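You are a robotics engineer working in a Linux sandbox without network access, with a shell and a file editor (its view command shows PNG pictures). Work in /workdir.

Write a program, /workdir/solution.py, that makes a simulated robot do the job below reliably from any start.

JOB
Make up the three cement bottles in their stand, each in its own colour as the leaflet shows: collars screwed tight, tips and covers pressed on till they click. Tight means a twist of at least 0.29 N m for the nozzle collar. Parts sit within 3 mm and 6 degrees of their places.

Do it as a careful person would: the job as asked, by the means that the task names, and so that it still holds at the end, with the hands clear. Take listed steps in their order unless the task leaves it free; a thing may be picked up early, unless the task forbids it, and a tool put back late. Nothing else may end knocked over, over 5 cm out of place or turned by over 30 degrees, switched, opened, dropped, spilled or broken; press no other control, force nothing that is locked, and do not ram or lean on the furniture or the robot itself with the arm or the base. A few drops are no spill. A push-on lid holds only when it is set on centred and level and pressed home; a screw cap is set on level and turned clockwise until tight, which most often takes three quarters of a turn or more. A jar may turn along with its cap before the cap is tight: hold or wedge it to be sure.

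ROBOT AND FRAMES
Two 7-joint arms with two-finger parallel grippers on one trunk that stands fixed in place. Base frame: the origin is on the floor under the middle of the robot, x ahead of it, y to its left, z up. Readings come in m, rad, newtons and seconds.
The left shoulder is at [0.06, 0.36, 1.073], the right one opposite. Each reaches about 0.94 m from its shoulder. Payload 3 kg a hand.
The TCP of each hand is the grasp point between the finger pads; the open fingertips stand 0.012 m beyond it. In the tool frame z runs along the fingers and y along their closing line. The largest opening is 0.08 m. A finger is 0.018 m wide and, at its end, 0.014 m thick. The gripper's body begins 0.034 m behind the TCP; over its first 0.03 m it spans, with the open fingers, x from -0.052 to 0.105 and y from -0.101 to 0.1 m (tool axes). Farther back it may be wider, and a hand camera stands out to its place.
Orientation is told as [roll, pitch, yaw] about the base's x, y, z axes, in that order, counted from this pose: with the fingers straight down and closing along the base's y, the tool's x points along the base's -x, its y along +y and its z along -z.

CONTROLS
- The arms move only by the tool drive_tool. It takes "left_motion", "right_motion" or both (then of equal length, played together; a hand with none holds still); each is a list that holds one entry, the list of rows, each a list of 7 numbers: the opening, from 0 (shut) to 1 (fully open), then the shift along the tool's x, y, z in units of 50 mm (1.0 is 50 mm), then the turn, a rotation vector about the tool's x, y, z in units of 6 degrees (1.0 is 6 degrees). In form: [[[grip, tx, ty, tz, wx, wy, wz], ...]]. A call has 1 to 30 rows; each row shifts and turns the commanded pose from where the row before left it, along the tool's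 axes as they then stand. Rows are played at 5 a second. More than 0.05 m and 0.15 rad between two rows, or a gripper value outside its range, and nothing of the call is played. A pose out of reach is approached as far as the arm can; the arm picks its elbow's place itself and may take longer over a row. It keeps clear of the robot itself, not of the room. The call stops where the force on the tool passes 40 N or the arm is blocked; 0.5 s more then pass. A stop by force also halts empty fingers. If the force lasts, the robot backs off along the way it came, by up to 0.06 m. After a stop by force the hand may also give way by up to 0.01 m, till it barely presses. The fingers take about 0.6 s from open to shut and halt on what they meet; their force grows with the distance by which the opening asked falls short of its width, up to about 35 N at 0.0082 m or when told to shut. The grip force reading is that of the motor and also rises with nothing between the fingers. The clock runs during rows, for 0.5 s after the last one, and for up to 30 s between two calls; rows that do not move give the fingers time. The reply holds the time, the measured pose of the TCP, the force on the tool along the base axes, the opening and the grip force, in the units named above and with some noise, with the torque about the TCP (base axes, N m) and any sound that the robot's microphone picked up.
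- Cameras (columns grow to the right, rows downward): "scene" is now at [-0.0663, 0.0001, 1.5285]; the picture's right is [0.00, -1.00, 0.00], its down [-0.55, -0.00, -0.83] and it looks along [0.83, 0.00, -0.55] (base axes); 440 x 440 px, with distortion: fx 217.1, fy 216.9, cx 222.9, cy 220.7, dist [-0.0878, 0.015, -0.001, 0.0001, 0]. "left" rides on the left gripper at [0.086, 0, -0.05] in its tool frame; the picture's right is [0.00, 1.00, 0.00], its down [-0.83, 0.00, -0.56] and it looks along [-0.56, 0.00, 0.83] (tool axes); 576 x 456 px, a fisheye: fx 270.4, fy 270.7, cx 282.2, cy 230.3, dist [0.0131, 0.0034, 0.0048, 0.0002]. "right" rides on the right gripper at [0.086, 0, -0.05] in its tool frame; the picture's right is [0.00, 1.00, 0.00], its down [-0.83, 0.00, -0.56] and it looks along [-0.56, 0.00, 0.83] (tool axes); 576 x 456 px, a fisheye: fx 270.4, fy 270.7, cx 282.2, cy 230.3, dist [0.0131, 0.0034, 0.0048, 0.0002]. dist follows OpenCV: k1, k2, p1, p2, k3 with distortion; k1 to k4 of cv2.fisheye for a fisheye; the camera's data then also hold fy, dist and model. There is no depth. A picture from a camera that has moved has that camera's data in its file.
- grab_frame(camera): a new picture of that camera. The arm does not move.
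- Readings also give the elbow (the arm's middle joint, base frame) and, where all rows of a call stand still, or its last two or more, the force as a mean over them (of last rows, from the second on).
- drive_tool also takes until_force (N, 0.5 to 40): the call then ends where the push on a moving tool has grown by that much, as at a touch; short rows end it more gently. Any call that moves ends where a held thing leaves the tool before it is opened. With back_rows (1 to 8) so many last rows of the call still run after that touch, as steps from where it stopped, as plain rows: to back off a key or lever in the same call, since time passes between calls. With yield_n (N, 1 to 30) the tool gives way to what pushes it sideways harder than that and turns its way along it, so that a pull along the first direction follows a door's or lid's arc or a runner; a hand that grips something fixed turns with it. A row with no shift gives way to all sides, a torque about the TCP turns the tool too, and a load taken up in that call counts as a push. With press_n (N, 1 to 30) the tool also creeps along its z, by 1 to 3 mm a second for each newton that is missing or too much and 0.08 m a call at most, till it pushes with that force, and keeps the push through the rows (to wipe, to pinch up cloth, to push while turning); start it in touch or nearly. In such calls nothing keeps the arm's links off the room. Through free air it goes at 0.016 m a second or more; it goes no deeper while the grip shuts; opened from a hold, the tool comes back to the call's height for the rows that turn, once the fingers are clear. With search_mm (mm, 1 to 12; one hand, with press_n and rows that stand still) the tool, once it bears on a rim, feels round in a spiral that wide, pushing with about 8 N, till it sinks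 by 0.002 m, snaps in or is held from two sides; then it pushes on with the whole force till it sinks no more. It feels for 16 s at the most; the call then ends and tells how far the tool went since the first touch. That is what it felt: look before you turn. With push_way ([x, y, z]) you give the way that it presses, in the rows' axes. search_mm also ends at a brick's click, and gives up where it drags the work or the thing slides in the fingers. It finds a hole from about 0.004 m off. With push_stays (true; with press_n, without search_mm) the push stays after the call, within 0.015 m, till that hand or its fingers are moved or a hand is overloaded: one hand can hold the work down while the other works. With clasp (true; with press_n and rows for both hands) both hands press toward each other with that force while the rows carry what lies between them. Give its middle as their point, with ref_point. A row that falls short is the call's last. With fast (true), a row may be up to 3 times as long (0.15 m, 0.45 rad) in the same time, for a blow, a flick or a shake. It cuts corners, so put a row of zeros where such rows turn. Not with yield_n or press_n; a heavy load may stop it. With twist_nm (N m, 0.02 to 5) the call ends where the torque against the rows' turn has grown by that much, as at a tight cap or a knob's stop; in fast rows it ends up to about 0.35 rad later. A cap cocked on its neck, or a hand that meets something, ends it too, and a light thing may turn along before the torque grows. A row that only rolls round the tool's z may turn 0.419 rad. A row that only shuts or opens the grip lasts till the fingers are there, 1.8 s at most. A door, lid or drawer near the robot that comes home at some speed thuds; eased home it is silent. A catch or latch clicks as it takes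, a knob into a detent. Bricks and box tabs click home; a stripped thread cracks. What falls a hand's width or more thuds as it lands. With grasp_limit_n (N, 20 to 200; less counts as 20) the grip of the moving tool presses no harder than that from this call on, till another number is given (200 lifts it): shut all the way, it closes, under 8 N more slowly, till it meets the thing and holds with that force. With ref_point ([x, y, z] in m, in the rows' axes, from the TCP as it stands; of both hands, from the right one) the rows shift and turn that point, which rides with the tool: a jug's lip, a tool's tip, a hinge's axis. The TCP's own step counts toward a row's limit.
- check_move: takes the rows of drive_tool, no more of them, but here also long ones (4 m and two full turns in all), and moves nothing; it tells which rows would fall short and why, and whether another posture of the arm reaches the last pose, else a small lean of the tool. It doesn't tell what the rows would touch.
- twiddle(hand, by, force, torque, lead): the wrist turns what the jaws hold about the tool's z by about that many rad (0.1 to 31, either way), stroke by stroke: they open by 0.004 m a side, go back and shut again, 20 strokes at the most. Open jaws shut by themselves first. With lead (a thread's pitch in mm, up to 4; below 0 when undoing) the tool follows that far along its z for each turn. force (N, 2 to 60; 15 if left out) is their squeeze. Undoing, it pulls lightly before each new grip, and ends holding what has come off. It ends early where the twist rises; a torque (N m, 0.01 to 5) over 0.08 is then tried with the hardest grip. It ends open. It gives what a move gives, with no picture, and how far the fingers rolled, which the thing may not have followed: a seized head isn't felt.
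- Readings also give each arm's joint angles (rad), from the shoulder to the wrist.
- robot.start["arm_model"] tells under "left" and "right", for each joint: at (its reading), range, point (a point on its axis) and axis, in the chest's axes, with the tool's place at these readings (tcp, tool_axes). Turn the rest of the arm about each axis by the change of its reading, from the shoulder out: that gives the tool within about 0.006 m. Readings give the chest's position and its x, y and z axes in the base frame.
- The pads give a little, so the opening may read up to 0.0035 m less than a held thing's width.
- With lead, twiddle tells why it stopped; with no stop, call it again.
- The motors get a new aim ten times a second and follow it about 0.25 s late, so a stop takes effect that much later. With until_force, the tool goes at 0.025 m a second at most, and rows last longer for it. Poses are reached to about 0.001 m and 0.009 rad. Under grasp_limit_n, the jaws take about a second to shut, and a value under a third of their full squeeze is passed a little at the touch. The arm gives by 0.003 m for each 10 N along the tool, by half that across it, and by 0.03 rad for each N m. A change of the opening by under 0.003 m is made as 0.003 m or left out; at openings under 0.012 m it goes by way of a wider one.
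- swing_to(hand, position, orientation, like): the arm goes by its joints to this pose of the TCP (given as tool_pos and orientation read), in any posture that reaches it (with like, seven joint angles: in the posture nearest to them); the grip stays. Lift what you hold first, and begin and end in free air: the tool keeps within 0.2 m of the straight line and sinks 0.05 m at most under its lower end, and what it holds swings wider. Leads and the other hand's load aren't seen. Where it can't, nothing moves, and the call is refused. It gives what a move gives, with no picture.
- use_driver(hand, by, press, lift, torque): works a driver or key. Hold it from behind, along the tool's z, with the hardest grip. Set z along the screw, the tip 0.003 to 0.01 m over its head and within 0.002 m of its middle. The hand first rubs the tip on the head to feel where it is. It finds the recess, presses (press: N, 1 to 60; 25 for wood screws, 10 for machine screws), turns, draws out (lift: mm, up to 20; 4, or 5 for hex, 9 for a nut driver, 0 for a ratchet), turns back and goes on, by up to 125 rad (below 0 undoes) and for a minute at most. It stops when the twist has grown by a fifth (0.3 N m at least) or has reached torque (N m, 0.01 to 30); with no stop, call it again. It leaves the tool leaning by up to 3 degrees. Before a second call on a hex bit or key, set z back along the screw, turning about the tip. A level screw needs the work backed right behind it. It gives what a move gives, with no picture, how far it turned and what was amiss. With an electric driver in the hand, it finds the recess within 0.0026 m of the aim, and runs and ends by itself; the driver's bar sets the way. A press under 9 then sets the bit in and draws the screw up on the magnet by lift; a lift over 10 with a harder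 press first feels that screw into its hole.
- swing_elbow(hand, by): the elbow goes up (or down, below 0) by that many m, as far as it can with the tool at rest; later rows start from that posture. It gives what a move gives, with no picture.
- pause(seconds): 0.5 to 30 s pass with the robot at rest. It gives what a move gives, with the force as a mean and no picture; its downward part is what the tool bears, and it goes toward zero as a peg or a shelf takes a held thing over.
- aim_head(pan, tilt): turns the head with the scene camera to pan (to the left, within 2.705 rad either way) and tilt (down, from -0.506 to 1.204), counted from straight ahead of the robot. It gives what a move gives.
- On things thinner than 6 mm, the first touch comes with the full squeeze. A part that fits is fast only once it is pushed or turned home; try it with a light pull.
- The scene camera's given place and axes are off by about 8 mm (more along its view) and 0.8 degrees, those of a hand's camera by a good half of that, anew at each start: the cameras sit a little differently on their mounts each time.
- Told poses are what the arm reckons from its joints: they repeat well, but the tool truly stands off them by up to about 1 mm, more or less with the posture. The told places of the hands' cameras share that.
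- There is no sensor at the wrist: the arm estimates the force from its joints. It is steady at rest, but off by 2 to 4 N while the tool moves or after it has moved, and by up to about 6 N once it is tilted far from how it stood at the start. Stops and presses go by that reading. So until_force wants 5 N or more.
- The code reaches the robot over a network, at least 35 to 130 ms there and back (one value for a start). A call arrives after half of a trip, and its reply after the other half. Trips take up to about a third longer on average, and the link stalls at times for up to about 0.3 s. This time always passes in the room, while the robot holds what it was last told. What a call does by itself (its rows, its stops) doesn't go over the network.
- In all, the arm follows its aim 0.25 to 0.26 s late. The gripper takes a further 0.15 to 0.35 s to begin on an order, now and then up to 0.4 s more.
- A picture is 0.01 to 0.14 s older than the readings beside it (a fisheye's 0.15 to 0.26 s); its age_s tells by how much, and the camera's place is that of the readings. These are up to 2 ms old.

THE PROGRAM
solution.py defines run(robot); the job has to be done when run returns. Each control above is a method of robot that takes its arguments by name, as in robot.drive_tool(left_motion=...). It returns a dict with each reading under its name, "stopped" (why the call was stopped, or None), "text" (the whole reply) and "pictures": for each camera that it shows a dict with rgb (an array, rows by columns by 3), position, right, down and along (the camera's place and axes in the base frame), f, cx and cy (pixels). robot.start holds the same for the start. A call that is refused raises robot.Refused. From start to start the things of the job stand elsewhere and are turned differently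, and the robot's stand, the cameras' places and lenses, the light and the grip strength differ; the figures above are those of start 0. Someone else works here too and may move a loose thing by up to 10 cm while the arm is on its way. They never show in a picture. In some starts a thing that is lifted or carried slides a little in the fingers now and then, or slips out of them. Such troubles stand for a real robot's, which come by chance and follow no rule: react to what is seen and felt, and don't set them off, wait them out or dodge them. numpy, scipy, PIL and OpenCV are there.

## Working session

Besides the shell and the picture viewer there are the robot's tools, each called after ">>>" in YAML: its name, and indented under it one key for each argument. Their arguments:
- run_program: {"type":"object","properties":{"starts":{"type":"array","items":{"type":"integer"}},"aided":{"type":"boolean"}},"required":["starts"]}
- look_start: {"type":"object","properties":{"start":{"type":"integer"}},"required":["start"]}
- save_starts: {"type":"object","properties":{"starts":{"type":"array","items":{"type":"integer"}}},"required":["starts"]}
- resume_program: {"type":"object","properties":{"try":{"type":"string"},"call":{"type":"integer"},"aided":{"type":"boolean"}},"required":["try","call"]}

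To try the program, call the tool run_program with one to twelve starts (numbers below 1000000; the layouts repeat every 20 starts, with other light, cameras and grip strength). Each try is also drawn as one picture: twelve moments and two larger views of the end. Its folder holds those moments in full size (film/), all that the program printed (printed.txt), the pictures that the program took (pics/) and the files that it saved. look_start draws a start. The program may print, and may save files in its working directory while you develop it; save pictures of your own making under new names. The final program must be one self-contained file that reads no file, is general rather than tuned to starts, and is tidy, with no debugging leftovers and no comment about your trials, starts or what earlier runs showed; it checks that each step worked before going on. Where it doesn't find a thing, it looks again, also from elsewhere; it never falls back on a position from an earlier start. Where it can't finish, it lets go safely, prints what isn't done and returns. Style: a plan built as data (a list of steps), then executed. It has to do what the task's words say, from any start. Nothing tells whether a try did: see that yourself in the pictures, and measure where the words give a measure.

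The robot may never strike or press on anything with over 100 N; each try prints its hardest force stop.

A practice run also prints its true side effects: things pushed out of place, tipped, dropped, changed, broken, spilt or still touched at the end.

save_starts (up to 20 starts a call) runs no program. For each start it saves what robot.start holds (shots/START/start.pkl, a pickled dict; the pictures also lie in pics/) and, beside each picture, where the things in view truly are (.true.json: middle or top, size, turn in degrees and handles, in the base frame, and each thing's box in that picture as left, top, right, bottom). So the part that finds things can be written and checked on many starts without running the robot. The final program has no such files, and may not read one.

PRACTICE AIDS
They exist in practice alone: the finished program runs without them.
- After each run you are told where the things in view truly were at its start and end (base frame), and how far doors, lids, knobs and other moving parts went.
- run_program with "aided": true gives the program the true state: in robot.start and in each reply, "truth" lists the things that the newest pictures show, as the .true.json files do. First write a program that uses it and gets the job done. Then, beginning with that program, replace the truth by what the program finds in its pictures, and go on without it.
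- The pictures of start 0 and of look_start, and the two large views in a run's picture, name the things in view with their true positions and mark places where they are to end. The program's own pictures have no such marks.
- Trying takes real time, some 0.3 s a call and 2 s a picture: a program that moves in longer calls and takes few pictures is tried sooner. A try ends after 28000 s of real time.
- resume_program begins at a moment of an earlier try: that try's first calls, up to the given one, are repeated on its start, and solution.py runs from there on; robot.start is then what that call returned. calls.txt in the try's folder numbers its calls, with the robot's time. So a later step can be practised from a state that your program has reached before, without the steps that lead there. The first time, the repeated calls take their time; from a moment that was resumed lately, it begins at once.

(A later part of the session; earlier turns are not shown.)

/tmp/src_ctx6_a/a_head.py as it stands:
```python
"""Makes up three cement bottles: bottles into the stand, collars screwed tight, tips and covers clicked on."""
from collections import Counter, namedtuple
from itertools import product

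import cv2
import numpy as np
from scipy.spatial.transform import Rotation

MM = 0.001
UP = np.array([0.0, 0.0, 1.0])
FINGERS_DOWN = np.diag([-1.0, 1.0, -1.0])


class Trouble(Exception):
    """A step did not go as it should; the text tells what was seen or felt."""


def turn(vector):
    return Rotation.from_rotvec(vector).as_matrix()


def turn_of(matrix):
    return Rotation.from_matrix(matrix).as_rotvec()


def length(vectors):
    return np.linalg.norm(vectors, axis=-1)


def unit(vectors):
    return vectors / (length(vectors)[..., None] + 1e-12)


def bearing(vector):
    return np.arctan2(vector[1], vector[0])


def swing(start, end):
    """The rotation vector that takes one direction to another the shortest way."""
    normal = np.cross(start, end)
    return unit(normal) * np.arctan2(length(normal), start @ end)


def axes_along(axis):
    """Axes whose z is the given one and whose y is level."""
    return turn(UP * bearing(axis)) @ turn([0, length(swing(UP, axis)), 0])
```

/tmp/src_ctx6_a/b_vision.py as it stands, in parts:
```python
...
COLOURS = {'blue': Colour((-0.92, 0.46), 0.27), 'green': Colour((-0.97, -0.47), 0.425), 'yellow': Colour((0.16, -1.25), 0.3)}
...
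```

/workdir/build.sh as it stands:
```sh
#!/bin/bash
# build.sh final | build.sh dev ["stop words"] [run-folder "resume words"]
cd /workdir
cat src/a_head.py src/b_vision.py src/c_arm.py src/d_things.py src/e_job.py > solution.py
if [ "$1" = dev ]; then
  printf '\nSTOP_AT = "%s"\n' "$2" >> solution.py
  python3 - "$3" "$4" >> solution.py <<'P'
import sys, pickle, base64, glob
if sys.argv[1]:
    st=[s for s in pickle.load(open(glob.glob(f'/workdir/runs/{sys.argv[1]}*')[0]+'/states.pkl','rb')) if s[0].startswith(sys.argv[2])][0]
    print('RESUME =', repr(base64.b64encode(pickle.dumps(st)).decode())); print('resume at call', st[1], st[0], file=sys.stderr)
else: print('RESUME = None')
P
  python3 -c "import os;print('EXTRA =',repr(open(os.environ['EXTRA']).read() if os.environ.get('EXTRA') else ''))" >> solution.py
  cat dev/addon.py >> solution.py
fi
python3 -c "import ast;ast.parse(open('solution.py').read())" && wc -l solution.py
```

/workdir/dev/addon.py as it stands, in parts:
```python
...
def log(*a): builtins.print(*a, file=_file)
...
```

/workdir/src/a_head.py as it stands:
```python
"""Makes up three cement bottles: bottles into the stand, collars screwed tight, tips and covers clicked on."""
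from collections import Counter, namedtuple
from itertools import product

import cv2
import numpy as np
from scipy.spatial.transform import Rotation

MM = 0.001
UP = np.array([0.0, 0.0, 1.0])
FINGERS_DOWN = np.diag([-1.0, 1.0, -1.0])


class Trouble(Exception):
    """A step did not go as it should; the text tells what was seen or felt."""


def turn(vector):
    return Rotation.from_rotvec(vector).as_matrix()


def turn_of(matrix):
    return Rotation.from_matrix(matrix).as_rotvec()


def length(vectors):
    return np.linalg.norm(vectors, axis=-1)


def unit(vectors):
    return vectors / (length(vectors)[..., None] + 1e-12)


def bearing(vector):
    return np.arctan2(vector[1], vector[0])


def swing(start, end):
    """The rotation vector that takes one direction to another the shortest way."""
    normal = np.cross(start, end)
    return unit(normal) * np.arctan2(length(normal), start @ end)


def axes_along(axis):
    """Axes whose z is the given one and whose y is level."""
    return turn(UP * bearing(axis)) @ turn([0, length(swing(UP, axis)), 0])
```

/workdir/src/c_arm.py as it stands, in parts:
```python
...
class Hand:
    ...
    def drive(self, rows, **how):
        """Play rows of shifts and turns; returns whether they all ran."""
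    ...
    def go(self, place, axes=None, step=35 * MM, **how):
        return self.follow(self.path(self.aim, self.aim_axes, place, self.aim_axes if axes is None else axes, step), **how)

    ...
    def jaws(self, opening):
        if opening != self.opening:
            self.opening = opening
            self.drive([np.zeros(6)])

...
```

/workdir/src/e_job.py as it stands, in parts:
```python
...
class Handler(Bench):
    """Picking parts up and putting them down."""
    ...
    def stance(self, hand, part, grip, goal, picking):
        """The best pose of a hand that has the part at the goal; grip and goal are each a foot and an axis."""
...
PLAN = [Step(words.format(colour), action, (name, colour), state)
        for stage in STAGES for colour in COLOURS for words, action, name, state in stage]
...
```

```bash
cd /workdir && sed -n 260,330p src/e_job.py; cat dev/addon.py; cat dev/one_colour.py dev/x_drop.py
```

```text
            stance = self.choose_grasp(part)
        else:
            place = expected + 12 * MM * UP
            poses = [tool_axes(bearing(part.axes[:, 2]) + side) for side in (-np.pi / 2, np.pi / 2)]
            stance = self.best(Stance(hand.strain(hand.within_reach(place, axes), axes) + length(place - hand.shoulder),
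                                      hand, place, axes, hand.OPEN) for hand, axes in product(self.hands, poses))
        self.make_way_for(stance.hand)
        stance.hand.jaws(stance.opening)
        views = self.look_both_sides(stance.hand, stance.place, stance.axes)
        if not (part.measure(views, needed=0.5) if part.stands else part.examine(views)):
            part.lose(expected)
            self.search(views, [part])
            return None
        self.notice_changes(views)
        return stance.hand if length(part.middle - expected) < 15 * MM else None

    def pick(self, part):
        """Find a part, take it and lift it; returns the hand."""
        for _ in range(4):
            self.survey([part])
            if part.foot is None:
                raise Trouble(f'the {part} is nowhere to be seen')
            witness = self.look_at_loose(part)
            stance = witness and self.choose_grasp(part)
            if stance and (stance.hand is witness or not part.stands):
                self.grasp(part, stance)
                return stance.hand
        raise Trouble(f'the {part} is not where it was seen')

    def grasp(self, part, stance):
        _, hand, place, axes, opening = stance
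        self.make_way_for(hand)
        hand.jaws(opening)
        self.travel(hand, place - 45 * MM * axes[:, 2], axes)
        hand.settle(place - 35 * MM * axes[:, 2], axes)
        if part.shown([hand.look()], part.foot, part.axes) < 0.35:
            raise Trouble(f'the {part} is not under the open fingers')
        part.tried.append(axes[:, 1])
        if not hand.go(place + 1 * MM * UP, axes, 4 * MM, until_force=8) or hand.place[2] - place[2] > 3.5 * MM:
            raise Trouble(f'the hand met something on its way to the {part}')
        hand.settle(place, axes)
        hand.take(part)
        hand.go(hand.aim + 30 * MM * UP, step=6 * MM)
        part.tried.clear()

    def check_load(self, hand, view):
        """See whether the part has slid down or swung in the fingers, and allow for it."""
        part, (known, known_axes) = hand.load, hand.load_pose
        frame = turn(UP * bearing(hand.axes[:, 1]))
        foot, axes, _ = fit([view], [part.shape], part.colour, known, known_axes,
                            [0.5 * MM, part.kind.sway * 20 * MM, 3 * MM, part.kind.sway, 0.05, 0.05], frame)
        if length(foot - known) > 1.5 * MM or length(axes[:, 2] - known_axes[:, 2]) > 0.05:
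            hand.load_foot, hand.load_axes = (foot - hand.place) @ hand.axes, hand.axes.T @ axes

    def load_stance(self, hand, foot):
        """The best stance for setting the hand's load upright with its foot there, if there is one."""
        return self.stance(hand, hand.load, (hand.load_foot, hand.load_axes[:, 2]), (foot, UP), False)

    def lying_stance(self, hand, spot):
        """The best stance for laying the hand's load on a spot with its top slantwise to the robot, ready to be stood up."""
        stances = []
        for axes in map(tool_axes, self.YAWS):
            axis = axes @ hand.load_axes[:, 2]
            place = spot - axes @ hand.load_foot - axis * hand.load.shape.height / 2
            boxes = hand.boxes(hand.reading('width') + 8 * MM)
            place[2] += self.board + 1 * MM - lowest(boxes, place, axes)
            room = gap(boxes, place, axes, self.obstacles(place, self.board))
            askew = abs(abs(bearing(axis @ self.stand.axes)) - np.radians(145))
            cost = hand.strain(place, axes) + max(0.0, 3 - room / (5 * MM)) + 2 * askew
            stances.append(Stance(cost, hand, place, axes, None))
        return self.best(stances)


# ======================= development logging (not part of the final program)
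import pickle, time, traceback
np.set_printoptions(suppress=True, precision=1, linewidth=220)
_T = {'truth': [], 'n': 0, 't0': time.time(), 'job': None, 'calls': 0, 'last': {}}
_NAMES = {'bottle': 'banded', 'collar': 'collar', 'tip': 'dispensing', 'cover': 'cover'}
_LOG = []
import builtins
_file = open('log.txt', 'w', buffering=1)
def log(*a): builtins.print(*a, file=_file)
def print(*a): log(*a); builtins.print(*a)
def _truth(part, foot, axis):
    mid = foot + axis * part.shape.height / 2
    c = [t for t in _T['truth'] if _NAMES[part.kind.name] in t['name']]
    if not c: return ''
    t = min(c, key=lambda t: length(np.array(t['centre']) - mid))
    return f"err {(mid - t['centre']) / MM} tilt {np.degrees(length(swing(UP, axis))):.1f}/{t['tilt']} yaw {t['yaw']}"
def _look(self):
    self.link.call('pause', seconds=0.5)
    rep = self.link.robot.grab_frame(camera=self.side); _T['calls'] += 1
    picture = rep['pictures'][self.side]
    _T['truth'] = rep.get('truth') or []
    v = View(picture, self.place + self.axes @ self.lens, self.axes @ self.lens_axes)
    v.number = _T['calls']
    _LOG.append(dict(n=v.number, side=self.side, origin=v.origin, axes=v.axes, place=self.place, tool=self.axes, width=float(self.reading('width')),
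                     cam={k: picture[k] for k in ('f', 'fy', 'cx', 'cy', 'dist')}, truth=_T['truth'], load=self.load and (str(self.load), self.load_foot.copy(), self.load_axes.copy())))
    return v
Hand.look = _look
_call0 = Link.call
def _call(self, control, **a):
    _T['calls'] += 1
    rep = _call0(self, control, **a)
    _T['truth'] = rep.get('truth') or _T['truth']
    extra = [l[:110] for l in rep['text'].split('\n') if not l.startswith(('left', 'right', 'chest', 'head', 'time_s')) and l.strip()]
    if rep['stopped'] or any('heard' in l for l in extra): log(f"   #{_T['calls']} {control}", (rep['stopped'] or '')[:90], [l for l in extra if not l.startswith('stopped')])
    elif 'search_mm' in a: log(f"   #{_T['calls']} search", rep['text'].split('time_s')[0][:400], extra)
    return rep
Link.call = _call
_fit0 = fit
def fit(*a, **k):
    r = _fit0(*a, **k); _T['fit'] = r; return r
_measure0 = Part.measure
def _measure(self, views, *a, **k):
    before = self.foot
    ok = _measure0(self, views, *a, **k)
    foot, axes, m = _T['fit']
    log(f"   #{views[-1].number} {self} {'ok' if ok else 'NO'} {foot / MM} moved {length(foot - before) / MM:.1f} m {m:.2f} sh {self.shown(views, foot, axes):.2f}", _truth(self, foot, axes[:, 2]))
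    return ok
Part.measure = _measure
_smeasure0 = Stand.measure
def _smeasure(self, views, *a):
    ok = _smeasure0(self, views, *a); top, axes, m = _T['fit']
    log(f"   #{views[-1].number} stand {'ok' if ok else 'NO'} {top / MM} yaw {np.degrees(turn_of(axes)[2]):.1f} m {m:.2f}", [(t['centre'], t['yaw']) for t in _T['truth'] if t['name'] == 'bottle stand'])
    return ok
Stand.measure = _smeasure
_check0 = Handler.check_load
def _check(self, hand, view):
    part = hand.load; f0, a0 = hand.load_foot, hand.load_axes
    _check0(self, hand, view); r = hand.load_foot is not f0
    foot, axes, m = _T['fit']
    f1, a1 = (foot - hand.place) @ hand.axes, hand.axes.T @ axes
    log(f"   #{view.number} load {r} d {(f1 - f0) / MM} rot {np.degrees(swing(a0[:, 2], a1[:, 2]))} m {m:.2f} sh {part.shown([view], foot, axes):.2f} w {hand.reading('width') / MM:.1f} | prior", _truth(part, hand.place + hand.axes @ f0, hand.axes @ a0[:, 2]), '| fit', _truth(part, foot, axes[:, 2]))
    return r
Handler.check_load = _check
_choose0 = Handler.choose_grasp
def _choose(self, part):
    t = time.process_time(); st = _choose0(self, part); hand = st.hand
    p = hand.posture(st.place, st.axes)
    log(f"   grasp {part} {hand.side} cost {st.cost:.2f} yaw {np.degrees(p[6]):.0f} lean {np.degrees(length(p[3:6])):.0f} cam {st.axes[2, 0]:.2f} bend {hand.wrist_bend(st.place, st.axes):.2f} open {st.opening / MM:.0f} askew {abs(part.axes[:, 2] @ st.axes[:, 1]):.2f} cpu {time.process_time() - t:.1f}")
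    return st
Handler.choose_grasp = _choose
_examine0 = Part.examine
def _examine(self, views):
    ok = _examine0(self, views)
    log(f"   #{views[-1].number} examine {self} {ok} {self.middle / MM} dir {np.degrees(bearing(self.axes[:, 2])):.0f}", _truth(self, self.foot, self.axes[:, 2]))
    return ok
Part.examine = _examine
_release0 = Handler.release
def _release(self, hand):
    p = hand.posture(hand.place, hand.axes)
    log(f"   #{_T['calls']} release {hand.load} at {hand.place / MM} yaw {np.degrees(p[6]):.0f} lean {np.degrees(length(p[3:6])):.0f} w {hand.reading('width') / MM:.1f} bend {hand.wrist_bend(hand.place, hand.axes):.2f} q {np.round(hand.reading('joint angles'), 1).tolist()}", _truth(hand.load, hand.load_pose[0], hand.load_pose[1][:, 2]))
    return _release0(self, hand)
Handler.release = _release
_search0 = Bench.search
def _search(self, views, parts):
    t = time.process_time(); _search0(self, views, parts)
    log(f"   #{views[-1].number} search cpu {time.process_time() - t:.1f}")
    for p in parts:
        if p.foot is not None: log(f"      found {p} {p.foot / MM} iou {np.mean([v.match(p.shape, p.colour, p.foot, p.axes).overlap for v in views]):.2f}", _truth(p, p.foot, p.axes[:, 2]))
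        elif len(parts) < 3: log(f"      not found {p}", [(t['centre'], t['tilt'], t['yaw']) for t in _T['truth'] if _NAMES[p.kind.name] in t['name']])
Bench.search = _search
_push0 = Job.push
def _push(self, hand, place, depth):
    f = _push0(self, hand, place, depth)
    tr = [(t['name'][:5], t['centre'], t['tilt']) for t in self.link.reply.get('truth') or [] if 'stand' not in t['name'] and 'board' not in t['name'] and length((np.array(t['centre']) - hand.place)[:2]) < 0.015]
    log(f"      push {depth / MM:.0f} at {(hand.place - place) / MM} F {hand.reading('contact_force')}", [(a, b[:2], c) for a, b, c in tr[-2:]])
    return f
Job.push = _push
_roll0 = Hand.roll
def _roll(self, angle, *a, **k):
    _roll0(self, angle, *a, **k)
    if abs(angle) < 0.1:
        o = _T['job'].right
        tr = [(t['name'][:3], t['yaw']) for t in self.link.reply.get('truth') or [] if ('banded' in t['name'] or 'collar' in t['name']) and length((np.array(t['centre']) - self.place)[:2]) < 0.01]
        log(f"      twist {np.degrees(angle):.0f} {tr} L {self.reading('wrist_torque')[2]:.2f} R {o.reading('wrist_torque')[2]:.2f} lag {np.degrees(turn_of(self.axes @ self.aim_axes.T)[2]):.1f} FL {self.reading('contact_force')} FR {o.reading('contact_force')}")
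Hand.roll = _roll
_STATES = []
def _state(job):
    import copy
    return copy.deepcopy(dict(racks=job.racks, rest=job.resting_places, stand=job.stand and dict(job.stand.__dict__),
        parts={k: {a: b for a, b in p.__dict__.items() if a not in ('kind', 'base')} for k, p in job.parts.items()},
        hands=[{a: (b and (b.kind.name, b.colour)) if a == 'load' else b for a, b in h.__dict__.items() if a != 'link'} for h in job.hands]))
if RESUME:
    import base64
    _words, _T['calls'], _S = pickle.loads(base64.b64decode(RESUME))
    Job.find_things = lambda self: None
    _init0 = Bench.__init__
    def _init(self, robot):
        _init0(self, robot)
        self.stand = Stand(_S['stand']['top'], 0.0); self.stand.__dict__.update(_S['stand'])
        for colour in COLOURS:
            base = Pocket(self.stand, colour)
            for kind in (BOTTLE, COLLAR, TIP, COVER):
                base = self.parts[kind.name, colour] = Part(kind, colour, base)
                base.__dict__.update(_S['parts'][kind.name, colour])
        self.racks, self.resting_places = _S['racks'], _S['rest']
        for h, d in zip(self.hands, _S['hands']):
            h.__dict__.update(d); h.load = h.load and self.parts[h.load]
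    Bench.__init__ = _init
_attempt0 = attempt
def attempt(job, words, action, *a):
    _T['job'] = job
    log(f"== #{_T['calls']} t={job.link.reply['time_s']:.0f} real {time.time() - _T['t0']:.0f} cpu {time.process_time():.0f}: {words}")
    if STOP_AT and words.startswith(STOP_AT): raise StopIteration
    _STATES.append((words, _T['calls'], _state(job)))
    return _attempt0(job, words, action, *a)
_run0 = run
def run(robot):
    import os
    globals()['robot'] = robot; exec(EXTRA, globals())
    try: _run0(robot)
    except StopIteration: pass
    except Exception: traceback.print_exc()
    pickle.dump(_LOG, open('views.pkl', 'wb')); pickle.dump(_STATES, open('states.pkl', 'wb'))
_c = list(COLOURS)[int(abs(robot.start['left_tool_pos'][0]) * 1e4) % 3]
PLAN[:] = [s for s in PLAN if s.part[1] == _c]
import random
rnd = random.Random(int(abs(robot.start['left_tool_pos'][0]) * 1e6))
def leans(job, colour):
    for side, yaw, tilt in rnd.sample([('right', 180, -0.93), ('right', 150, -0.93), ('right', 120, -0.93), ('right', 180, -1.05), ('right', 200, -0.8), ('left', -180, -0.93), ('left', -150, -0.93), ('left', -150, -1.05), ('right', 0, 0.5), ('right', 30, 0.6), ('left', -30, 0.55)], 3):
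        hand = getattr(job, side); job.make_way_for(hand); hand.jaws(0.012)
        axes = tool_axes(np.radians(yaw), tilt); place = np.array([0.63, 0.055, job.board + 0.05])
        job.travel(hand, place, axes); e0 = (hand.place - place) / MM, np.degrees(turn_of(hand.axes @ axes.T))
        hand.settle(place - 0.01 * UP, axes)
        hand.go(place - 0.048 * UP, step=1.5 * MM, until_force=6)
        log(f"LEAN {side} {yaw} {tilt} err {e0} tcp z {(hand.place[2] - 0.728) / MM:.1f} model low {(lowest(hand.boxes(0.012), hand.place, hand.axes) - 0.728) / MM:.1f} F {hand.reading('contact_force')} q {np.round(hand.reading('joint angles'), 2).tolist()}")
        hand.go(hand.aim + 0.06 * UP)
def drop(key):
    def action(job, colour):
        part = job.parts[key]
        hand, goal = job.pick(part, [(part.base.at(0.09) if part.base.__class__ is Pocket else job.stand.top + 0.07 * UP, UP)])
        h = rnd.uniform(0, 0.08)
        hand.go(hand.aim + h * UP, step=20 * MM)
        hand.load = None; hand.opening = 0.04
        hand.drive([[0, 0, -0.2, 0, 0, 0]] * 2 + [[0, 0, 0.2, 0, 0, 0]] * 2)
        log(f"DROP {part} from {30 + h / MM:.0f}")
        part.lose(hand.place)
    return action
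def final(job, colour):
    for y in (-0.28, -0.2, 0.38):
        hand = job.right if y < 0 else job.left
        job.make_way_for(hand); hand.jaws(hand.OPEN)
        for yaw, x in ((0, 0.62), (0.9, 0.7)):
            job.look_both_sides(hand, np.array([x, y, job.board + 0.17]), tool_axes(yaw, 0.1), 0.0, 40 * MM)
_n = [0]
def _mk(words, action):
    return words, action
_todo = [('leans', leans)] + [(f'drop {k} {c}', drop((k, c))) for k in ('cover', 'tip', 'collar', 'bottle') for c in rnd.sample(list(COLOURS), 3 if k in ('cover', 'tip') else 1)] + [('final', final)]
def _run0(robot):
    job = Job(robot)
    attempt(job, 'find', Job.find_things)
    for words, action in _todo: attempt(job, words, action, None)
```

```bash
cd /workdir && cat src/b_vision.py; ls runs | tail -30; cat dev/ed.py dev/short.sh
```

```text
# ---------------------------------------------------------------- shapes

# tint: log(R/G) and log(B/G) of the plastic; faintest: the share of it that still counts (the board is a pale green).
Colour = namedtuple('Colour', 'tint faintest')
COLOURS = {'blue': Colour((-0.92, 0.46), 0.27), 'green': Colour((-0.97, -0.47), 0.425), 'yellow': Colour((0.16, -1.25), 0.3)}


def along(corners, spacing):
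    """Points spread over a chain of straight lines, and the lines' directions there."""
    points, ways = [], []
    for a, b in zip(corners[:-1], corners[1:]):
        count = max(1, int(length(b - a) / spacing))
        points.append(a + (b - a) * ((np.arange(count) + 0.5) / count)[:, None])
        ways.append(np.tile(unit(b - a), (count, 1)))
    return np.vstack(points), np.vstack(ways)


def circle(radius, height, spacing):
    """Points round a level circle, and the outward directions there."""
    count = int(2 * np.pi * radius / spacing) + 1
    angle = np.arange(count) * 2 * np.pi / count
    outward = np.c_[np.cos(angle), np.sin(angle), np.zeros(count)]
    return outward * radius + height * UP, outward


def across(points, ways, outward, eye):
    """Directions that cross an edge squarely as the eye sees it, pointing outward."""
    normals = unit(np.cross(ways, points - eye))
    return normals * np.where(np.sum(normals * outward, 1) < 0, -1.0, 1.0)[:, None]


class Lathe:
    """A round part: (height, radius) pairs from its foot up, its coloured heights and its hidden depth, in mm."""

    def __init__(self, profile, band=None, sunk=-1):
        self.heights, self.radii = np.array(profile, float).T * MM
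        self.sunk = sunk * MM
        self.height, self.radius = self.heights[-1], self.radii.max()
        self.band = None if band is None else np.array(band) * MM
        self.spacing = self.radius / 10
        levels = np.union1d(self.heights, [] if band is None else self.band)
        angle = np.arange(20) * np.pi / 10
        round_trip = np.c_[np.cos(angle), np.sin(angle), np.zeros(20)]
        self.rings = np.array([round_trip * self.radius_at(height) + height * UP for height in levels])
        self.painted = [band is None or self.band[0] <= height < self.band[1] for height in levels[:-1]]
        self.surface = np.vstack([circle(self.radius_at(height), height, 6 * MM)[0]
                                  for height in np.linspace(0, self.height, int(self.height / (6 * MM)) + 2)])

    def radius_at(self, height):
        return np.interp(height, self.heights, self.radii)

    def holds(self, points):
        height = points[..., 2]
        within = np.hypot(points[..., 0], points[..., 1]) < self.radius_at(height)
        return within & (height > 0) & (height < self.height)

    def outline(self, eye):
        """Edge points as seen from the eye, the directions across them, and which bound the colour."""
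        far = length(eye[:2])
        pieces = []
        for height, radius in zip(self.heights, self.radii):
            points, outward = circle(radius, height, self.spacing)
            pieces.append((points, np.cross(UP, outward), outward))
        for h0, h1, r0, r1 in zip(self.heights[:-1], self.heights[1:], self.radii[:-1], self.radii[1:]):
            cosine = (r0 + (r1 - r0) / (h1 - h0) * (eye[2] - h0)) / far
            for angle in bearing(eye) + np.array([-1, 1]) * np.arccos(cosine) if abs(cosine) < 1 else ():
                outward = np.array([np.cos(angle), np.sin(angle), 0.0])
                points, ways = along([outward * r0 + h0 * UP, outward * r1 + h1 * UP], self.spacing)
                pieces.append((points, ways, np.tile(outward, (len(points), 1))))
        points, ways, outward = (np.vstack(column) for column in zip(*pieces))
        normals = across(points, ways, outward, eye)
        depths = np.linspace(-1, 1, 161)[:, None] ** 3 * np.hypot(self.height, 2 * self.radius)
        sights = depths * unit(points - eye)[:, None]
        hit = [self.holds((points + side * normals * 0.15 * MM)[:, None] + sights).any(1) for side in (1, -1)]
        keep = (hit[0] != hit[1]) & (points[:, 2] > self.sunk)
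        points, normals = points[keep], np.where(hit[0][:, None], -normals, normals)[keep]
        if self.band is None:
            return points, normals, np.ones(len(points), bool)
        coloured = (points[:, 2] > self.band[0]) & (points[:, 2] < self.band[1])
        for height, side in zip(self.band, (-UP, UP)):
            ring, outward = circle(self.radius, height, self.spacing)
            front = np.sum(unit(eye - ring) * outward, 1) > 0.2
            points = np.vstack([points, ring[front]])
            normals = np.vstack([normals, across(ring, np.cross(UP, outward), side, eye)[front]])
            coloured = np.r_[coloured, np.ones(front.sum(), bool)]
        return points, normals, coloured


class StandShape:
    """The stand, with its origin in the middle of its top, x to the back and y along the pockets."""
    HALF = np.array([34.0, 112.0]) * MM
    HEIGHT, POCKET, PITCH, DEPTH = 28 * MM, 21.75 * MM, 75 * MM, 22 * MM

    def __init__(self, empty_pockets):
        self.empty_pockets = empty_pockets
        corners = np.c_[self.HALF * [(1, 1), (1, -1), (-1, -1), (-1, 1), (1, 1)], np.zeros(5)]
        self.edge, self.ways = along(corners, 4 * MM)
        self.rings, self.painted = np.array([self.edge - 4 * MM * UP, self.edge]), [True]

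    def outline(self, eye):
        pieces = [(self.edge, self.ways, np.cross(UP, self.ways))]
        for place in self.empty_pockets:
            rim, outward = circle(self.POCKET, 0.0, 2 * MM)
            pieces.append((rim + [0, place * self.PITCH, 0], np.cross(UP, outward), -outward))
        points, ways, outward = (np.vstack(column) for column in zip(*pieces))
        return points, across(points, ways, outward, eye), np.zeros(len(points), bool)


class PadShape:
    """The black pad of one open finger as its own hand's camera sees it, in the tool frame."""
    CHAINS = ([(6, -1.0, 11.7), (6, 9.0, 11.8)], [(9, 9.15, 8.0), (9, 9.2, -4.5)], [(8, 8.4, -5.2), (-8, 8.4, -5.2)],
              [(-9, 7.5, -5.25), (-9, 0.5, -5.2)], [(-9, 0.1, -4.5), (-9, 0.1, 0.0)],
              [(-9, -0.2, 7.0), (-6, -0.2, 11.0), (-3, -0.2, 12.0)])

    def __init__(self, side):
        self.scale = np.array([1, side, 1]) * MM

    def outline(self, eye):
        chains = [along((np.array(chain) + [0, 40, 0]) * self.scale, 0.7 * MM) for chain in self.CHAINS]
        points, ways = (np.vstack(column) for column in zip(*chains))
        return points, across(points, ways, points - [0, 44, 3] * self.scale, eye), np.ones(len(points), bool)


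# ---------------------------------------------------------------- seeing

# shown: share of a part's coloured area that shows its colour; overlap: the same, less what shows outside it.
Match = namedtuple('Match', 'shown overlap middle')


class View:
    """One picture of a hand's fisheye camera, and where it was taken from."""
    GLINT = cv2.getStructuringElement(cv2.MORPH_ELLIPSE, (7, 7))

    def __init__(self, picture, origin, axes):
        self.origin, self.axes = origin, axes
        self.focus = np.array([picture['f'], picture['fy']])
        self.centre = np.array([picture['cx'], picture['cy']])
        self.dist = np.array(picture['dist'])
        self.rgb = cv2.GaussianBlur(picture['rgb'].astype(np.float32), (0, 0), 0.6)
        logs = np.log(self.rgb + 6)
        chroma = logs[..., [0, 2]] - logs[..., 1:2]
        usable = chroma[::3, ::3][((self.rgb.min(2) > 40) & (self.rgb.max(2) < 245))[::3, ::3]]
        white = np.array([0.02, -0.07])
        for spread in (0.22, 0.15, 0.12):
            white = np.median(usable[length(usable - white) < spread], 0)
        self.paint = {}
        for name, (tint, faintest) in COLOURS.items():
            share = (chroma - white) @ tint / np.dot(tint, tint)
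            stray = np.abs((chroma - white) @ [tint[1], -tint[0]]) / np.dot(tint, tint)
            paint = np.clip(4 * (share - faintest), 0, 1) * np.clip(3 - 6 * stray / share.clip(0.1), 0, 1)
            self.paint[name] = cv2.morphologyEx(paint.astype(np.float32), cv2.MORPH_CLOSE, self.GLINT)
        self.paint['black'] = -logs.mean(2)
        self.paint['grey'] = np.clip(2 - length(chroma - white) / 0.1, 0, 1).astype(np.float32) * (self.rgb.max(2) > 25)

    def stretch(self, angle):
        return 1 + sum(k * angle ** (2 * n + 2) for n, k in enumerate(self.dist))

    def project(self, points):
        local = (points - self.origin) @ self.axes
        aside = np.hypot(local[..., 0], local[..., 1]) + 1e-12
        angle = np.arctan2(aside, local[..., 2])
        return self.centre + self.focus * local[..., :2] * (angle * self.stretch(angle) / aside)[..., None]

    def ray(self, pixel):
        offset = (pixel - self.centre) / self.focus
        angle = bent = length(offset) + 1e-12
        for _ in range(5):
            angle = bent / self.stretch(angle)
        return self.axes @ np.r_[np.sin(angle) * offset / bent, np.cos(angle)]

    def patches(self, colour):
        """The middles of the patches of a colour."""
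        _, _, stats, middles = cv2.connectedComponentsWithStats((self.paint[colour] > 0.5).astype(np.uint8))
        return middles[1:][stats[1:, cv2.CC_STAT_AREA] >= 30]

    def match(self, shape, colour, place, axes):
        """How a part in that pose would agree with the colour seen there."""
        rings = place + shape.rings @ axes.T
        pixels = self.project(rings)
        low = np.maximum(pixels.min((0, 1)).astype(int) - 5, 0)
        high = np.maximum(pixels.max((0, 1)).astype(int) + 6, 0)
        seen = self.paint[colour][low[1]:high[1], low[0]:high[0]]
        mask = np.zeros(seen.shape, np.uint8)
        for k in np.argsort(-length((rings[1:] + rings[:-1]).mean(1) / 2 - self.origin)) if seen.size else ():
            hull = cv2.convexHull(((pixels[k:k + 2] - low) * 16).reshape(-1, 2).astype(np.int32))
            cv2.fillConvexPoly(mask, hull, int(shape.painted[k]), shift=4)
        if not mask.any():
            return Match(0.0, 0.0, pixels.mean((0, 1)))
        seen = cv2.dilate(seen, cv2.getStructuringElement(cv2.MORPH_CROSS, (3, 3)))
        common = np.minimum(seen, mask).sum()
        return Match(common / mask.sum(), common / np.maximum(seen, mask).sum(), low + np.argwhere(mask).mean(0)[::-1])

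    def frames(self, point):
        """Whether a point lies near by and well inside the picture."""
        return length(point - self.origin) < 0.3 and (np.abs(self.project(point) - self.centre) < (210, 190)).all()

    @staticmethod
    def sample(image, pixels):
        return cv2.remap(image, pixels.astype(np.float32), None, cv2.INTER_LINEAR, borderMode=cv2.BORDER_REPLICATE)

    def lines(self, points, normals):
        """Pixels of edge points, the directions across them in the picture, and metres per pixel that way."""
        pixels = self.project(points)
        step = (self.project(points + normals * 0.1 * MM) - pixels) / (0.1 * MM)
        return pixels, unit(step), 1 / length(step)

    def rough_offsets(self, points, normals, coloured, colour, reach):
        """How far each edge point is off along its normal when the outline slides as a whole, in m."""
        pixels, ways, scale = self.lines(points, normals)
        limit = int(np.clip(reach / np.median(scale), 2, 40))
        shifts = np.mgrid[-limit:limit + 1, -limit:limit + 1].reshape(2, -1).T
        spots, step = pixels[:, None] + shifts, 1.5 * ways[:, None]
        change = self.sample(self.rgb, spots - step) - self.sample(self.rgb, spots + step)
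        score = np.minimum(length(change) / 80, 0.5)
        if coloured.any():
            paint = self.paint[colour]
            score[coloured] = (self.sample(paint, spots - step) - self.sample(paint, spots + step))[coloured]
        best = shifts[np.argmax(score.mean(0) - 0.03 * np.sum(shifts ** 2, 1) / limit ** 2)]
        return ways @ best * scale, scale, np.ones(len(points))

    def edge_offsets(self, points, normals, coloured, colour, reach):
        """How far the nearest fitting edge lies from each point along its normal, in m, and how clear it is."""
        pixels, ways, scale = self.lines(points, normals)
        steps = np.arange(-reach - 1.5, reach + 1.6, 0.5)
        spots = pixels[:, None] + steps[:, None] * ways[:, None]
        sideways = (ways @ [[0, 1], [-1, 0]])[:, None]
        tones = sum(self.sample(self.rgb, spots + side * sideways) for side in (-1, 0, 1)) / 3
        slope = length(tones[:, 2:] - tones[:, :-2])[:, 1:-1]
        score = slope[:, 1:-1] * (slope[:, 1:-1] >= np.maximum(slope[:, 2:], slope[:, :-2]))
        if coloured.any():
            paint = self.sample(self.paint[colour], spots)
            score[coloured] *= np.clip(2 * (paint[:, :-6] - paint[:, 6:]), 0, 1)[coloured]
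        best = np.argmax(np.sqrt(score) * (1 - 0.6 * (steps[3:-3] / reach) ** 2), axis=1)
        rows = np.arange(len(points))
        before, peak, after = (slope[rows, best + k] for k in range(3))
        fine = np.clip((before - after) / (4 * np.minimum(before - 2 * peak + after, -1e-6)), -0.25, 0.25)
        shown = (np.abs(pixels - self.centre) < np.array(self.rgb.shape[1::-1]) / 2 - 8).all(1)
        return (steps[3:-3][best] + fine) * scale, scale, np.clip(score[rows, best] / 6 - 0.4, 0, 1) * shown


def fit(views, shapes, colour, place, axes, doubt, frame=np.eye(3), reach=10 * MM):
    """Move shapes, as one body, till their outlines lie on the edges in the views.

    doubt tells how far the given pose may be off: three shifts and three turns along the frame's axes.
    Returns the place, the axes and the share of the outline that lies on edges.
    """
    state, stiffness = np.zeros(7), np.diag(1 / np.r_[doubt, 0.4] ** 2)
    for search, tolerance in ((None, 1e3), (None, 1e3), (4, 2), (3, 1.2), (2, 0.8), (2, 0.6), (2, 0.6)):
        now, lean = place + frame @ state[:3], turn(frame @ state[3:6]) @ axes
        rows, misses, weights = [], [], []
        for view, shape in product(views, shapes):
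            points, normals, coloured = shape.outline((view.origin - now) @ lean)
            levers, normals = points @ lean.T, normals @ lean.T
            if search is None:
                offsets, scale, clear = view.rough_offsets(now + levers, normals, coloured, colour, reach)
            else:
                offsets, scale, clear = view.edge_offsets(now + levers, normals, coloured, colour, search)
            slopes = np.c_[normals @ frame, np.cross(levers, normals) @ frame] / scale[:, None]
            rows.append(np.c_[slopes, np.ones(len(points))] * (np.arange(7) < (7 if search else 3)))
            misses.append(offsets / scale - state[6])
            weights.append(clear)
        rows, misses, weights = np.vstack(rows), np.concatenate(misses), np.concatenate(weights)
        step = np.zeros(7)
        for _ in range(4):
            trust = weights / (1 + ((misses - rows @ step) / tolerance) ** 2) ** 2
            step = np.linalg.solve(rows.T * trust @ rows + stiffness, rows.T * trust @ misses - stiffness @ state)
        state += step
        reach = 2 * MM
    matched = np.mean((np.abs(misses - rows @ step) < 0.8) & (weights > 0.3))
    return place + frame @ state[:3], turn(frame @ state[3:6]) @ axes, matched


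def meet(views, pixels):
    """The point nearest to the rays through one pixel of each view, and how far it lies from them."""
    rays = [view.ray(pixel) for view, pixel in zip(views, pixels)]
    flats = [np.eye(3) - np.outer(ray, ray) for ray in rays]
    point = np.linalg.solve(sum(flats) + 1e-9 * np.eye(3), sum(flat @ view.origin for flat, view in zip(flats, views)))
    return point, max(length(flat @ (point - view.origin)) for flat, view in zip(flats, views))


def spots(views, colour):
    """The places ahead of the cameras where all the views show a patch of the colour."""
    meetings = (meet(views, pixels) for pixels in product(*(view.patches(colour) for view in views)))
    return [point for point, miss in meetings if miss < 4 * MM and 0.03 < (point - views[0].origin) @ views[0].axes[:, 2] < 0.5]


def lay_on(views, shape, colour, spot, axes):
    """Centre a shape with these axes on the patch of colour at a spot; returns how well they overlap, and its place."""
    place = spot - axes @ shape.rings.mean((0, 1))
    place = place + spot - meet(views, [view.match(shape, colour, place, axes).middle for view in views])[0]
    return np.mean([view.match(shape, colour, place, axes).overlap for view in views]), place


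def painted(views, colour, points):
    """The share of the points that show the colour."""
    return np.mean([view.sample(view.paint[colour], view.project(points)[None]) for view in views])


028_start5
029_start0
029_start1
029_start2
029_start3
029_start4
029_start5
029_start6
029_start7
030_start10
030_start11
030_start12
030_start13
030_start14
030_start15
030_start16
030_start17
030_start18
030_start19
030_start8
030_start9
031_start20
031_start21
031_start22
031_start23
031_start24
031_start25
031_start26
031_start27
032_start0
def sub(path, old, new):
    s=open(path).read(); assert s.count(old)==1, (path, old[:60], s.count(old)); open(path,'w').write(s.replace(old,new))
def between(path, a, b, new):
    s=open(path).read(); assert s.count(a)==1 and s.count(b)>=1, (a,b,s.count(a)); i=s.index(a); j=s.index(b,i); open(path,'w').write(s[:i]+new+s[j:])
H,V,C,D,J,A='src/a_head.py','src/b_vision.py','src/c_arm.py','src/d_things.py','src/e_job.py','dev/addon.py'
#!/bin/bash
sed -e 's/stopped in row \([0-9]*\) ([a-z]* hand): the force on the tool changed.*\[\]/TOUCH \1/' -e "s/('\(yello\|green\|blue-\)', \[[^]]*\], \([0-9]*\)), //" -e 's/drive_tool //' | awk '/^ *push/ {if (n++<1) print; next} {n=0; print}' | cut -c1-190
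```

```bash
cd /workdir && cat > dev/x_drop2.py <<'E'
import random
rnd = random.Random(int(abs(robot.start['left_tool_pos'][0]) * 1e6))
_c = rnd.choice(list(COLOURS))
PLAN[:] = [s for s in PLAN if s.part[1] == _c and not s.words.startswith('tighten')]
_dropped = set()
_grasp0 = Handler.grasp
def _grasp(self, part, stance):
    _grasp0(self, part, stance)
    hand = stance.hand
    if part.kind.name in ('tip', 'cover') and str(part) not in _dropped:
        _dropped.add(str(part))
        h = rnd.uniform(0.0, 0.06)
        hand.go(hand.aim + h * UP, step=20 * MM)
        load, hand.load, hand.opening = hand.load, None, 0.04
        a = rnd.uniform(0, 6.28); v = [0.12 * np.cos(a), 0.12 * np.sin(a), -0.1, 0, 0, 0]
        hand.drive([v] * 4); hand.aim, hand.aim_axes = hand.place, hand.axes
        log(f"DROP {part} from {30 + h / MM:.0f}")
        hand.load = load
        hand.jaws(0.0)
Handler.grasp = _grasp
E
EXTRA=dev/x_drop2.py ./build.sh dev ""
```

```text
1485 solution.py
```

>>> run_program:
  starts: [0,1,2,3]
  aided: true

```text
start 0: the program ran to its end; ended at 756 s after 599 calls; force stops 1, the hardest at 40 N; side effects: none; picture: runs/033_start0/film.png
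truly, at the start (base frame, m): blue-banded bottle middle [0.72, 0.385, 0.766], turned -90.0 degrees; green-banded bottle middle [0.81, 0.33, 0.766], turned -90.0 degrees; yellow-banded bottle middle [0.81, 0.435, 0.766], turned -90.0 degrees; nozzle collar middle [0.83, -0.305, 0.743], turned -90.0 degrees; dispensing tip middle [0.75, -0.235, 0.752], turned -90.0 degrees; tip cover middle [0.68, -0.285, 0.75], turned -90.0 degrees; nozzle collar middle [0.83, -0.185, 0.743], turned -90.0 degrees; dispensing tip middle [0.75, -0.285, 0.752], turned -90.0 degrees; tip cover middle [0.68, -0.235, 0.75], turned -90.0 degrees; nozzle collar middle [0.83, -0.245, 0.743], turned -90.0 degrees; dispensing tip middle [0.75, -0.185, 0.752], turned -90.0 degrees; tip cover middle [0.68, -0.185, 0.75], turned -90.0 degrees; bottle stand middle [0.755, 0.055, 0.742], turned -90.0 degrees; cement bottle board middle [0.75, 0.055, 0.73], turned -90.0 degrees
truly, at the end (base frame, m): blue-banded bottle middle [0.756, 0.13, 0.772], turned -96.0 degrees; green-banded bottle middle [0.81, 0.33, 0.766], turned -90.0 degrees; yellow-banded bottle middle [0.81, 0.435, 0.766], turned -90.0 degrees; nozzle collar middle [0.756, 0.13, 0.815], turned -128.0 degrees; dispensing tip middle [0.756, 0.13, 0.841], turned -12.0 degrees; tip cover middle [0.756, 0.13, 0.849], turned -122.0 degrees; nozzle collar middle [0.83, -0.185, 0.743], turned -90.0 degrees; dispensing tip middle [0.75, -0.286, 0.752], turned -89.0 degrees; tip cover middle [0.68, -0.235, 0.75], turned -90.0 degrees; nozzle collar middle [0.83, -0.245, 0.743], turned -90.0 degrees; dispensing tip middle [0.75, -0.185, 0.752], turned -90.0 degrees; tip cover middle [0.68, -0.185, 0.75], turned -90.0 degrees; bottle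 stand middle [0.755, 0.055, 0.742], turned -90.0 degrees
press the blue tip on: the blue tip is not between the fingers
press the blue tip on: the right hand was stopped: stopped in row 5 (right hand): the force on the tool passed its limit at 40 N (the readings are from after the stop); the commanded pose is now the measured one
press the blue cover on: the right hand was stopped: stopped in row 3 (right hand): the arm was blocked; the commanded pose is now the measured one
press the blue cover on: the blue cover is not between the fingers
All three bottles are made up.

start 1: the program ran to its end; ended at 687 s after 504 calls; force stops 0; side effects: none; picture: runs/033_start1/film.png
truly, at the start (base frame, m): blue-banded bottle middle [0.72, 0.385, 0.766], turned -90.0 degrees; green-banded bottle middle [0.81, 0.33, 0.766], turned -90.0 degrees; yellow-banded bottle middle [0.81, 0.435, 0.766], turned -90.0 degrees; nozzle collar middle [0.83, -0.305, 0.743], turned -90.0 degrees; dispensing tip middle [0.75, -0.235, 0.752], turned -90.0 degrees; tip cover middle [0.68, -0.285, 0.75], turned -90.0 degrees; nozzle collar middle [0.83, -0.185, 0.743], turned -90.0 degrees; dispensing tip middle [0.75, -0.285, 0.752], turned -90.0 degrees; tip cover middle [0.68, -0.235, 0.75], turned -90.0 degrees; nozzle collar middle [0.83, -0.245, 0.743], turned -90.0 degrees; dispensing tip middle [0.75, -0.185, 0.752], turned -90.0 degrees; tip cover middle [0.68, -0.185, 0.75], turned -90.0 degrees; bottle stand middle [0.755, 0.055, 0.742], turned -90.0 degrees; cement bottle board middle [0.75, 0.055, 0.73], turned -90.0 degrees
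truly, at the end (base frame, m): blue-banded bottle middle [0.72, 0.384, 0.766], turned -90.0 degrees; green-banded bottle middle [0.809, 0.329, 0.766], turned -90.0 degrees; yellow-banded bottle middle [0.731, 0.09, 0.777], turned -71.0 degrees; nozzle collar middle [0.828, -0.306, 0.743], turned -90.0 degrees; dispensing tip middle [0.748, -0.236, 0.752], turned -90.0 degrees; tip cover middle [0.678, -0.286, 0.75], turned -90.0 degrees; nozzle collar middle [0.828, -0.186, 0.743], turned -90.0 degrees; dispensing tip middle [0.748, -0.286, 0.752], turned -90.0 degrees; tip cover middle [0.678, -0.236, 0.75], turned -90.0 degrees; nozzle collar middle [0.69, 0.077, 0.776], turned -71.0 degrees; dispensing tip middle [0.634, 0.054, 0.744], turned 166.0 degrees; tip cover middle [0.678, -0.186, 0.75], turned -90.0 degrees; bottle stand middle [0.754, 0.054, 0.742], turned -90.0 degrees
press the yellow tip on: the yellow tip is not between the fingers
press the yellow tip on: the yellow tip finds no way on to the yellow collar
press the yellow tip on: the yellow collar was not where it was expected
press the yellow tip on: the yellow collar was not where it was expected
press the yellow tip on: the yellow collar was not where it was expected
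press the yellow tip on: the yellow collar was not where it was expected
Not done: press the yellow tip on; press the yellow cover on

start 2: the program ran to its end; ended at 642 s after 483 calls; force stops 0; side effects: none; picture: runs/033_start2/film.png
truly, at the start (base frame, m): blue-banded bottle middle [0.72, 0.385, 0.766], turned -90.0 degrees; green-banded bottle middle [0.81, 0.33, 0.766], turned -90.0 degrees; yellow-banded bottle middle [0.81, 0.435, 0.766], turned -90.0 degrees; nozzle collar middle [0.83, -0.305, 0.743], turned -90.0 degrees; dispensing tip middle [0.75, -0.235, 0.752], turned -90.0 degrees; tip cover middle [0.68, -0.285, 0.75], turned -90.0 degrees; nozzle collar middle [0.83, -0.185, 0.743], turned -90.0 degrees; dispensing tip middle [0.75, -0.285, 0.752], turned -90.0 degrees; tip cover middle [0.68, -0.235, 0.75], turned -90.0 degrees; nozzle collar middle [0.83, -0.245, 0.743], turned -90.0 degrees; dispensing tip middle [0.75, -0.185, 0.752], turned -90.0 degrees; tip cover middle [0.68, -0.185, 0.75], turned -90.0 degrees; bottle stand middle [0.755, 0.055, 0.742], turned -90.0 degrees; cement bottle board middle [0.75, 0.055, 0.73], turned -90.0 degrees
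truly, at the end (base frame, m): blue-banded bottle middle [0.72, 0.385, 0.766], turned -90.0 degrees; green-banded bottle middle [0.81, 0.33, 0.766], turned -90.0 degrees; yellow-banded bottle middle [0.755, -0.02, 0.772], turned -87.0 degrees; nozzle collar middle [0.83, -0.305, 0.743], turned -90.0 degrees; dispensing tip middle [0.75, -0.235, 0.752], turned -90.0 degrees; tip cover middle [0.68, -0.285, 0.75], turned -90.0 degrees; nozzle collar middle [0.83, -0.185, 0.743], turned -90.0 degrees; dispensing tip middle [0.75, -0.285, 0.752], turned -90.0 degrees; tip cover middle [0.68, -0.235, 0.75], turned -90.0 degrees; nozzle collar middle [0.755, -0.02, 0.815], turned -129.0 degrees; dispensing tip middle [0.755, -0.02, 0.841], turned -76.0 degrees; tip cover middle [0.755, -0.02, 0.849], turned 97.0 degrees; bottle stand middle [0.755, 0.055, 0.742], turned -90.0 degrees
press the yellow tip on: the yellow tip is not between the fingers
press the yellow cover on: the yellow cover is not between the fingers
All three bottles are made up.

start 3: the program ran to its end; ended at 869 s after 654 calls; force stops 2, the hardest at 41 N; side effects: none; picture: runs/033_start3/film.png
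truly, at the start (base frame, m): blue-banded bottle middle [0.72, 0.385, 0.766], turned -90.0 degrees; green-banded bottle middle [0.81, 0.33, 0.766], turned -90.0 degrees; yellow-banded bottle middle [0.81, 0.435, 0.766], turned -90.0 degrees; nozzle collar middle [0.83, -0.305, 0.743], turned -90.0 degrees; dispensing tip middle [0.75, -0.235, 0.752], turned -90.0 degrees; tip cover middle [0.68, -0.285, 0.75], turned -90.0 degrees; nozzle collar middle [0.83, -0.185, 0.743], turned -90.0 degrees; dispensing tip middle [0.75, -0.285, 0.752], turned -90.0 degrees; tip cover middle [0.68, -0.235, 0.75], turned -90.0 degrees; nozzle collar middle [0.83, -0.245, 0.743], turned -90.0 degrees; dispensing tip middle [0.75, -0.185, 0.752], turned -90.0 degrees; tip cover middle [0.68, -0.185, 0.75], turned -90.0 degrees; bottle stand middle [0.755, 0.055, 0.742], turned -90.0 degrees; cement bottle board middle [0.75, 0.055, 0.73], turned -90.0 degrees
truly, at the end (base frame, m): blue-banded bottle middle [0.756, 0.13, 0.772], turned -83.0 degrees; green-banded bottle middle [0.81, 0.33, 0.766], turned -90.0 degrees; yellow-banded bottle middle [0.81, 0.435, 0.766], turned -90.0 degrees; nozzle collar middle [0.756, 0.13, 0.815], turned -101.0 degrees; dispensing tip middle [0.756, 0.13, 0.84], turned -127.0 degrees; tip cover middle [0.756, 0.13, 0.849], turned -128.0 degrees; nozzle collar middle [0.831, -0.185, 0.743], turned -90.0 degrees; dispensing tip middle [0.751, -0.285, 0.752], turned -90.0 degrees; tip cover middle [0.681, -0.235, 0.75], turned -90.0 degrees; nozzle collar middle [0.831, -0.245, 0.743], turned -90.0 degrees; dispensing tip middle [0.751, -0.185, 0.752], turned -90.0 degrees; tip cover middle [0.681, -0.185, 0.75], turned -90.0 degrees; bottle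 stand middle [0.756, 0.055, 0.742], turned -90.0 degrees
press the blue tip on: the blue tip is not between the fingers
press the blue cover on: the blue cover is not between the fingers
press the blue cover on: the right hand was stopped: stopped in row 6 (right hand): the force on the tool passed its limit at 41 N (the readings are from after the stop); the commanded pose is now the measured one
press the blue cover on: the right hand was stopped: stopped in row 6 (right hand): the force on the tool passed its limit at 40 N (the readings are from after the stop); the commanded pose is now the measured one
All three bottles are made up.
```

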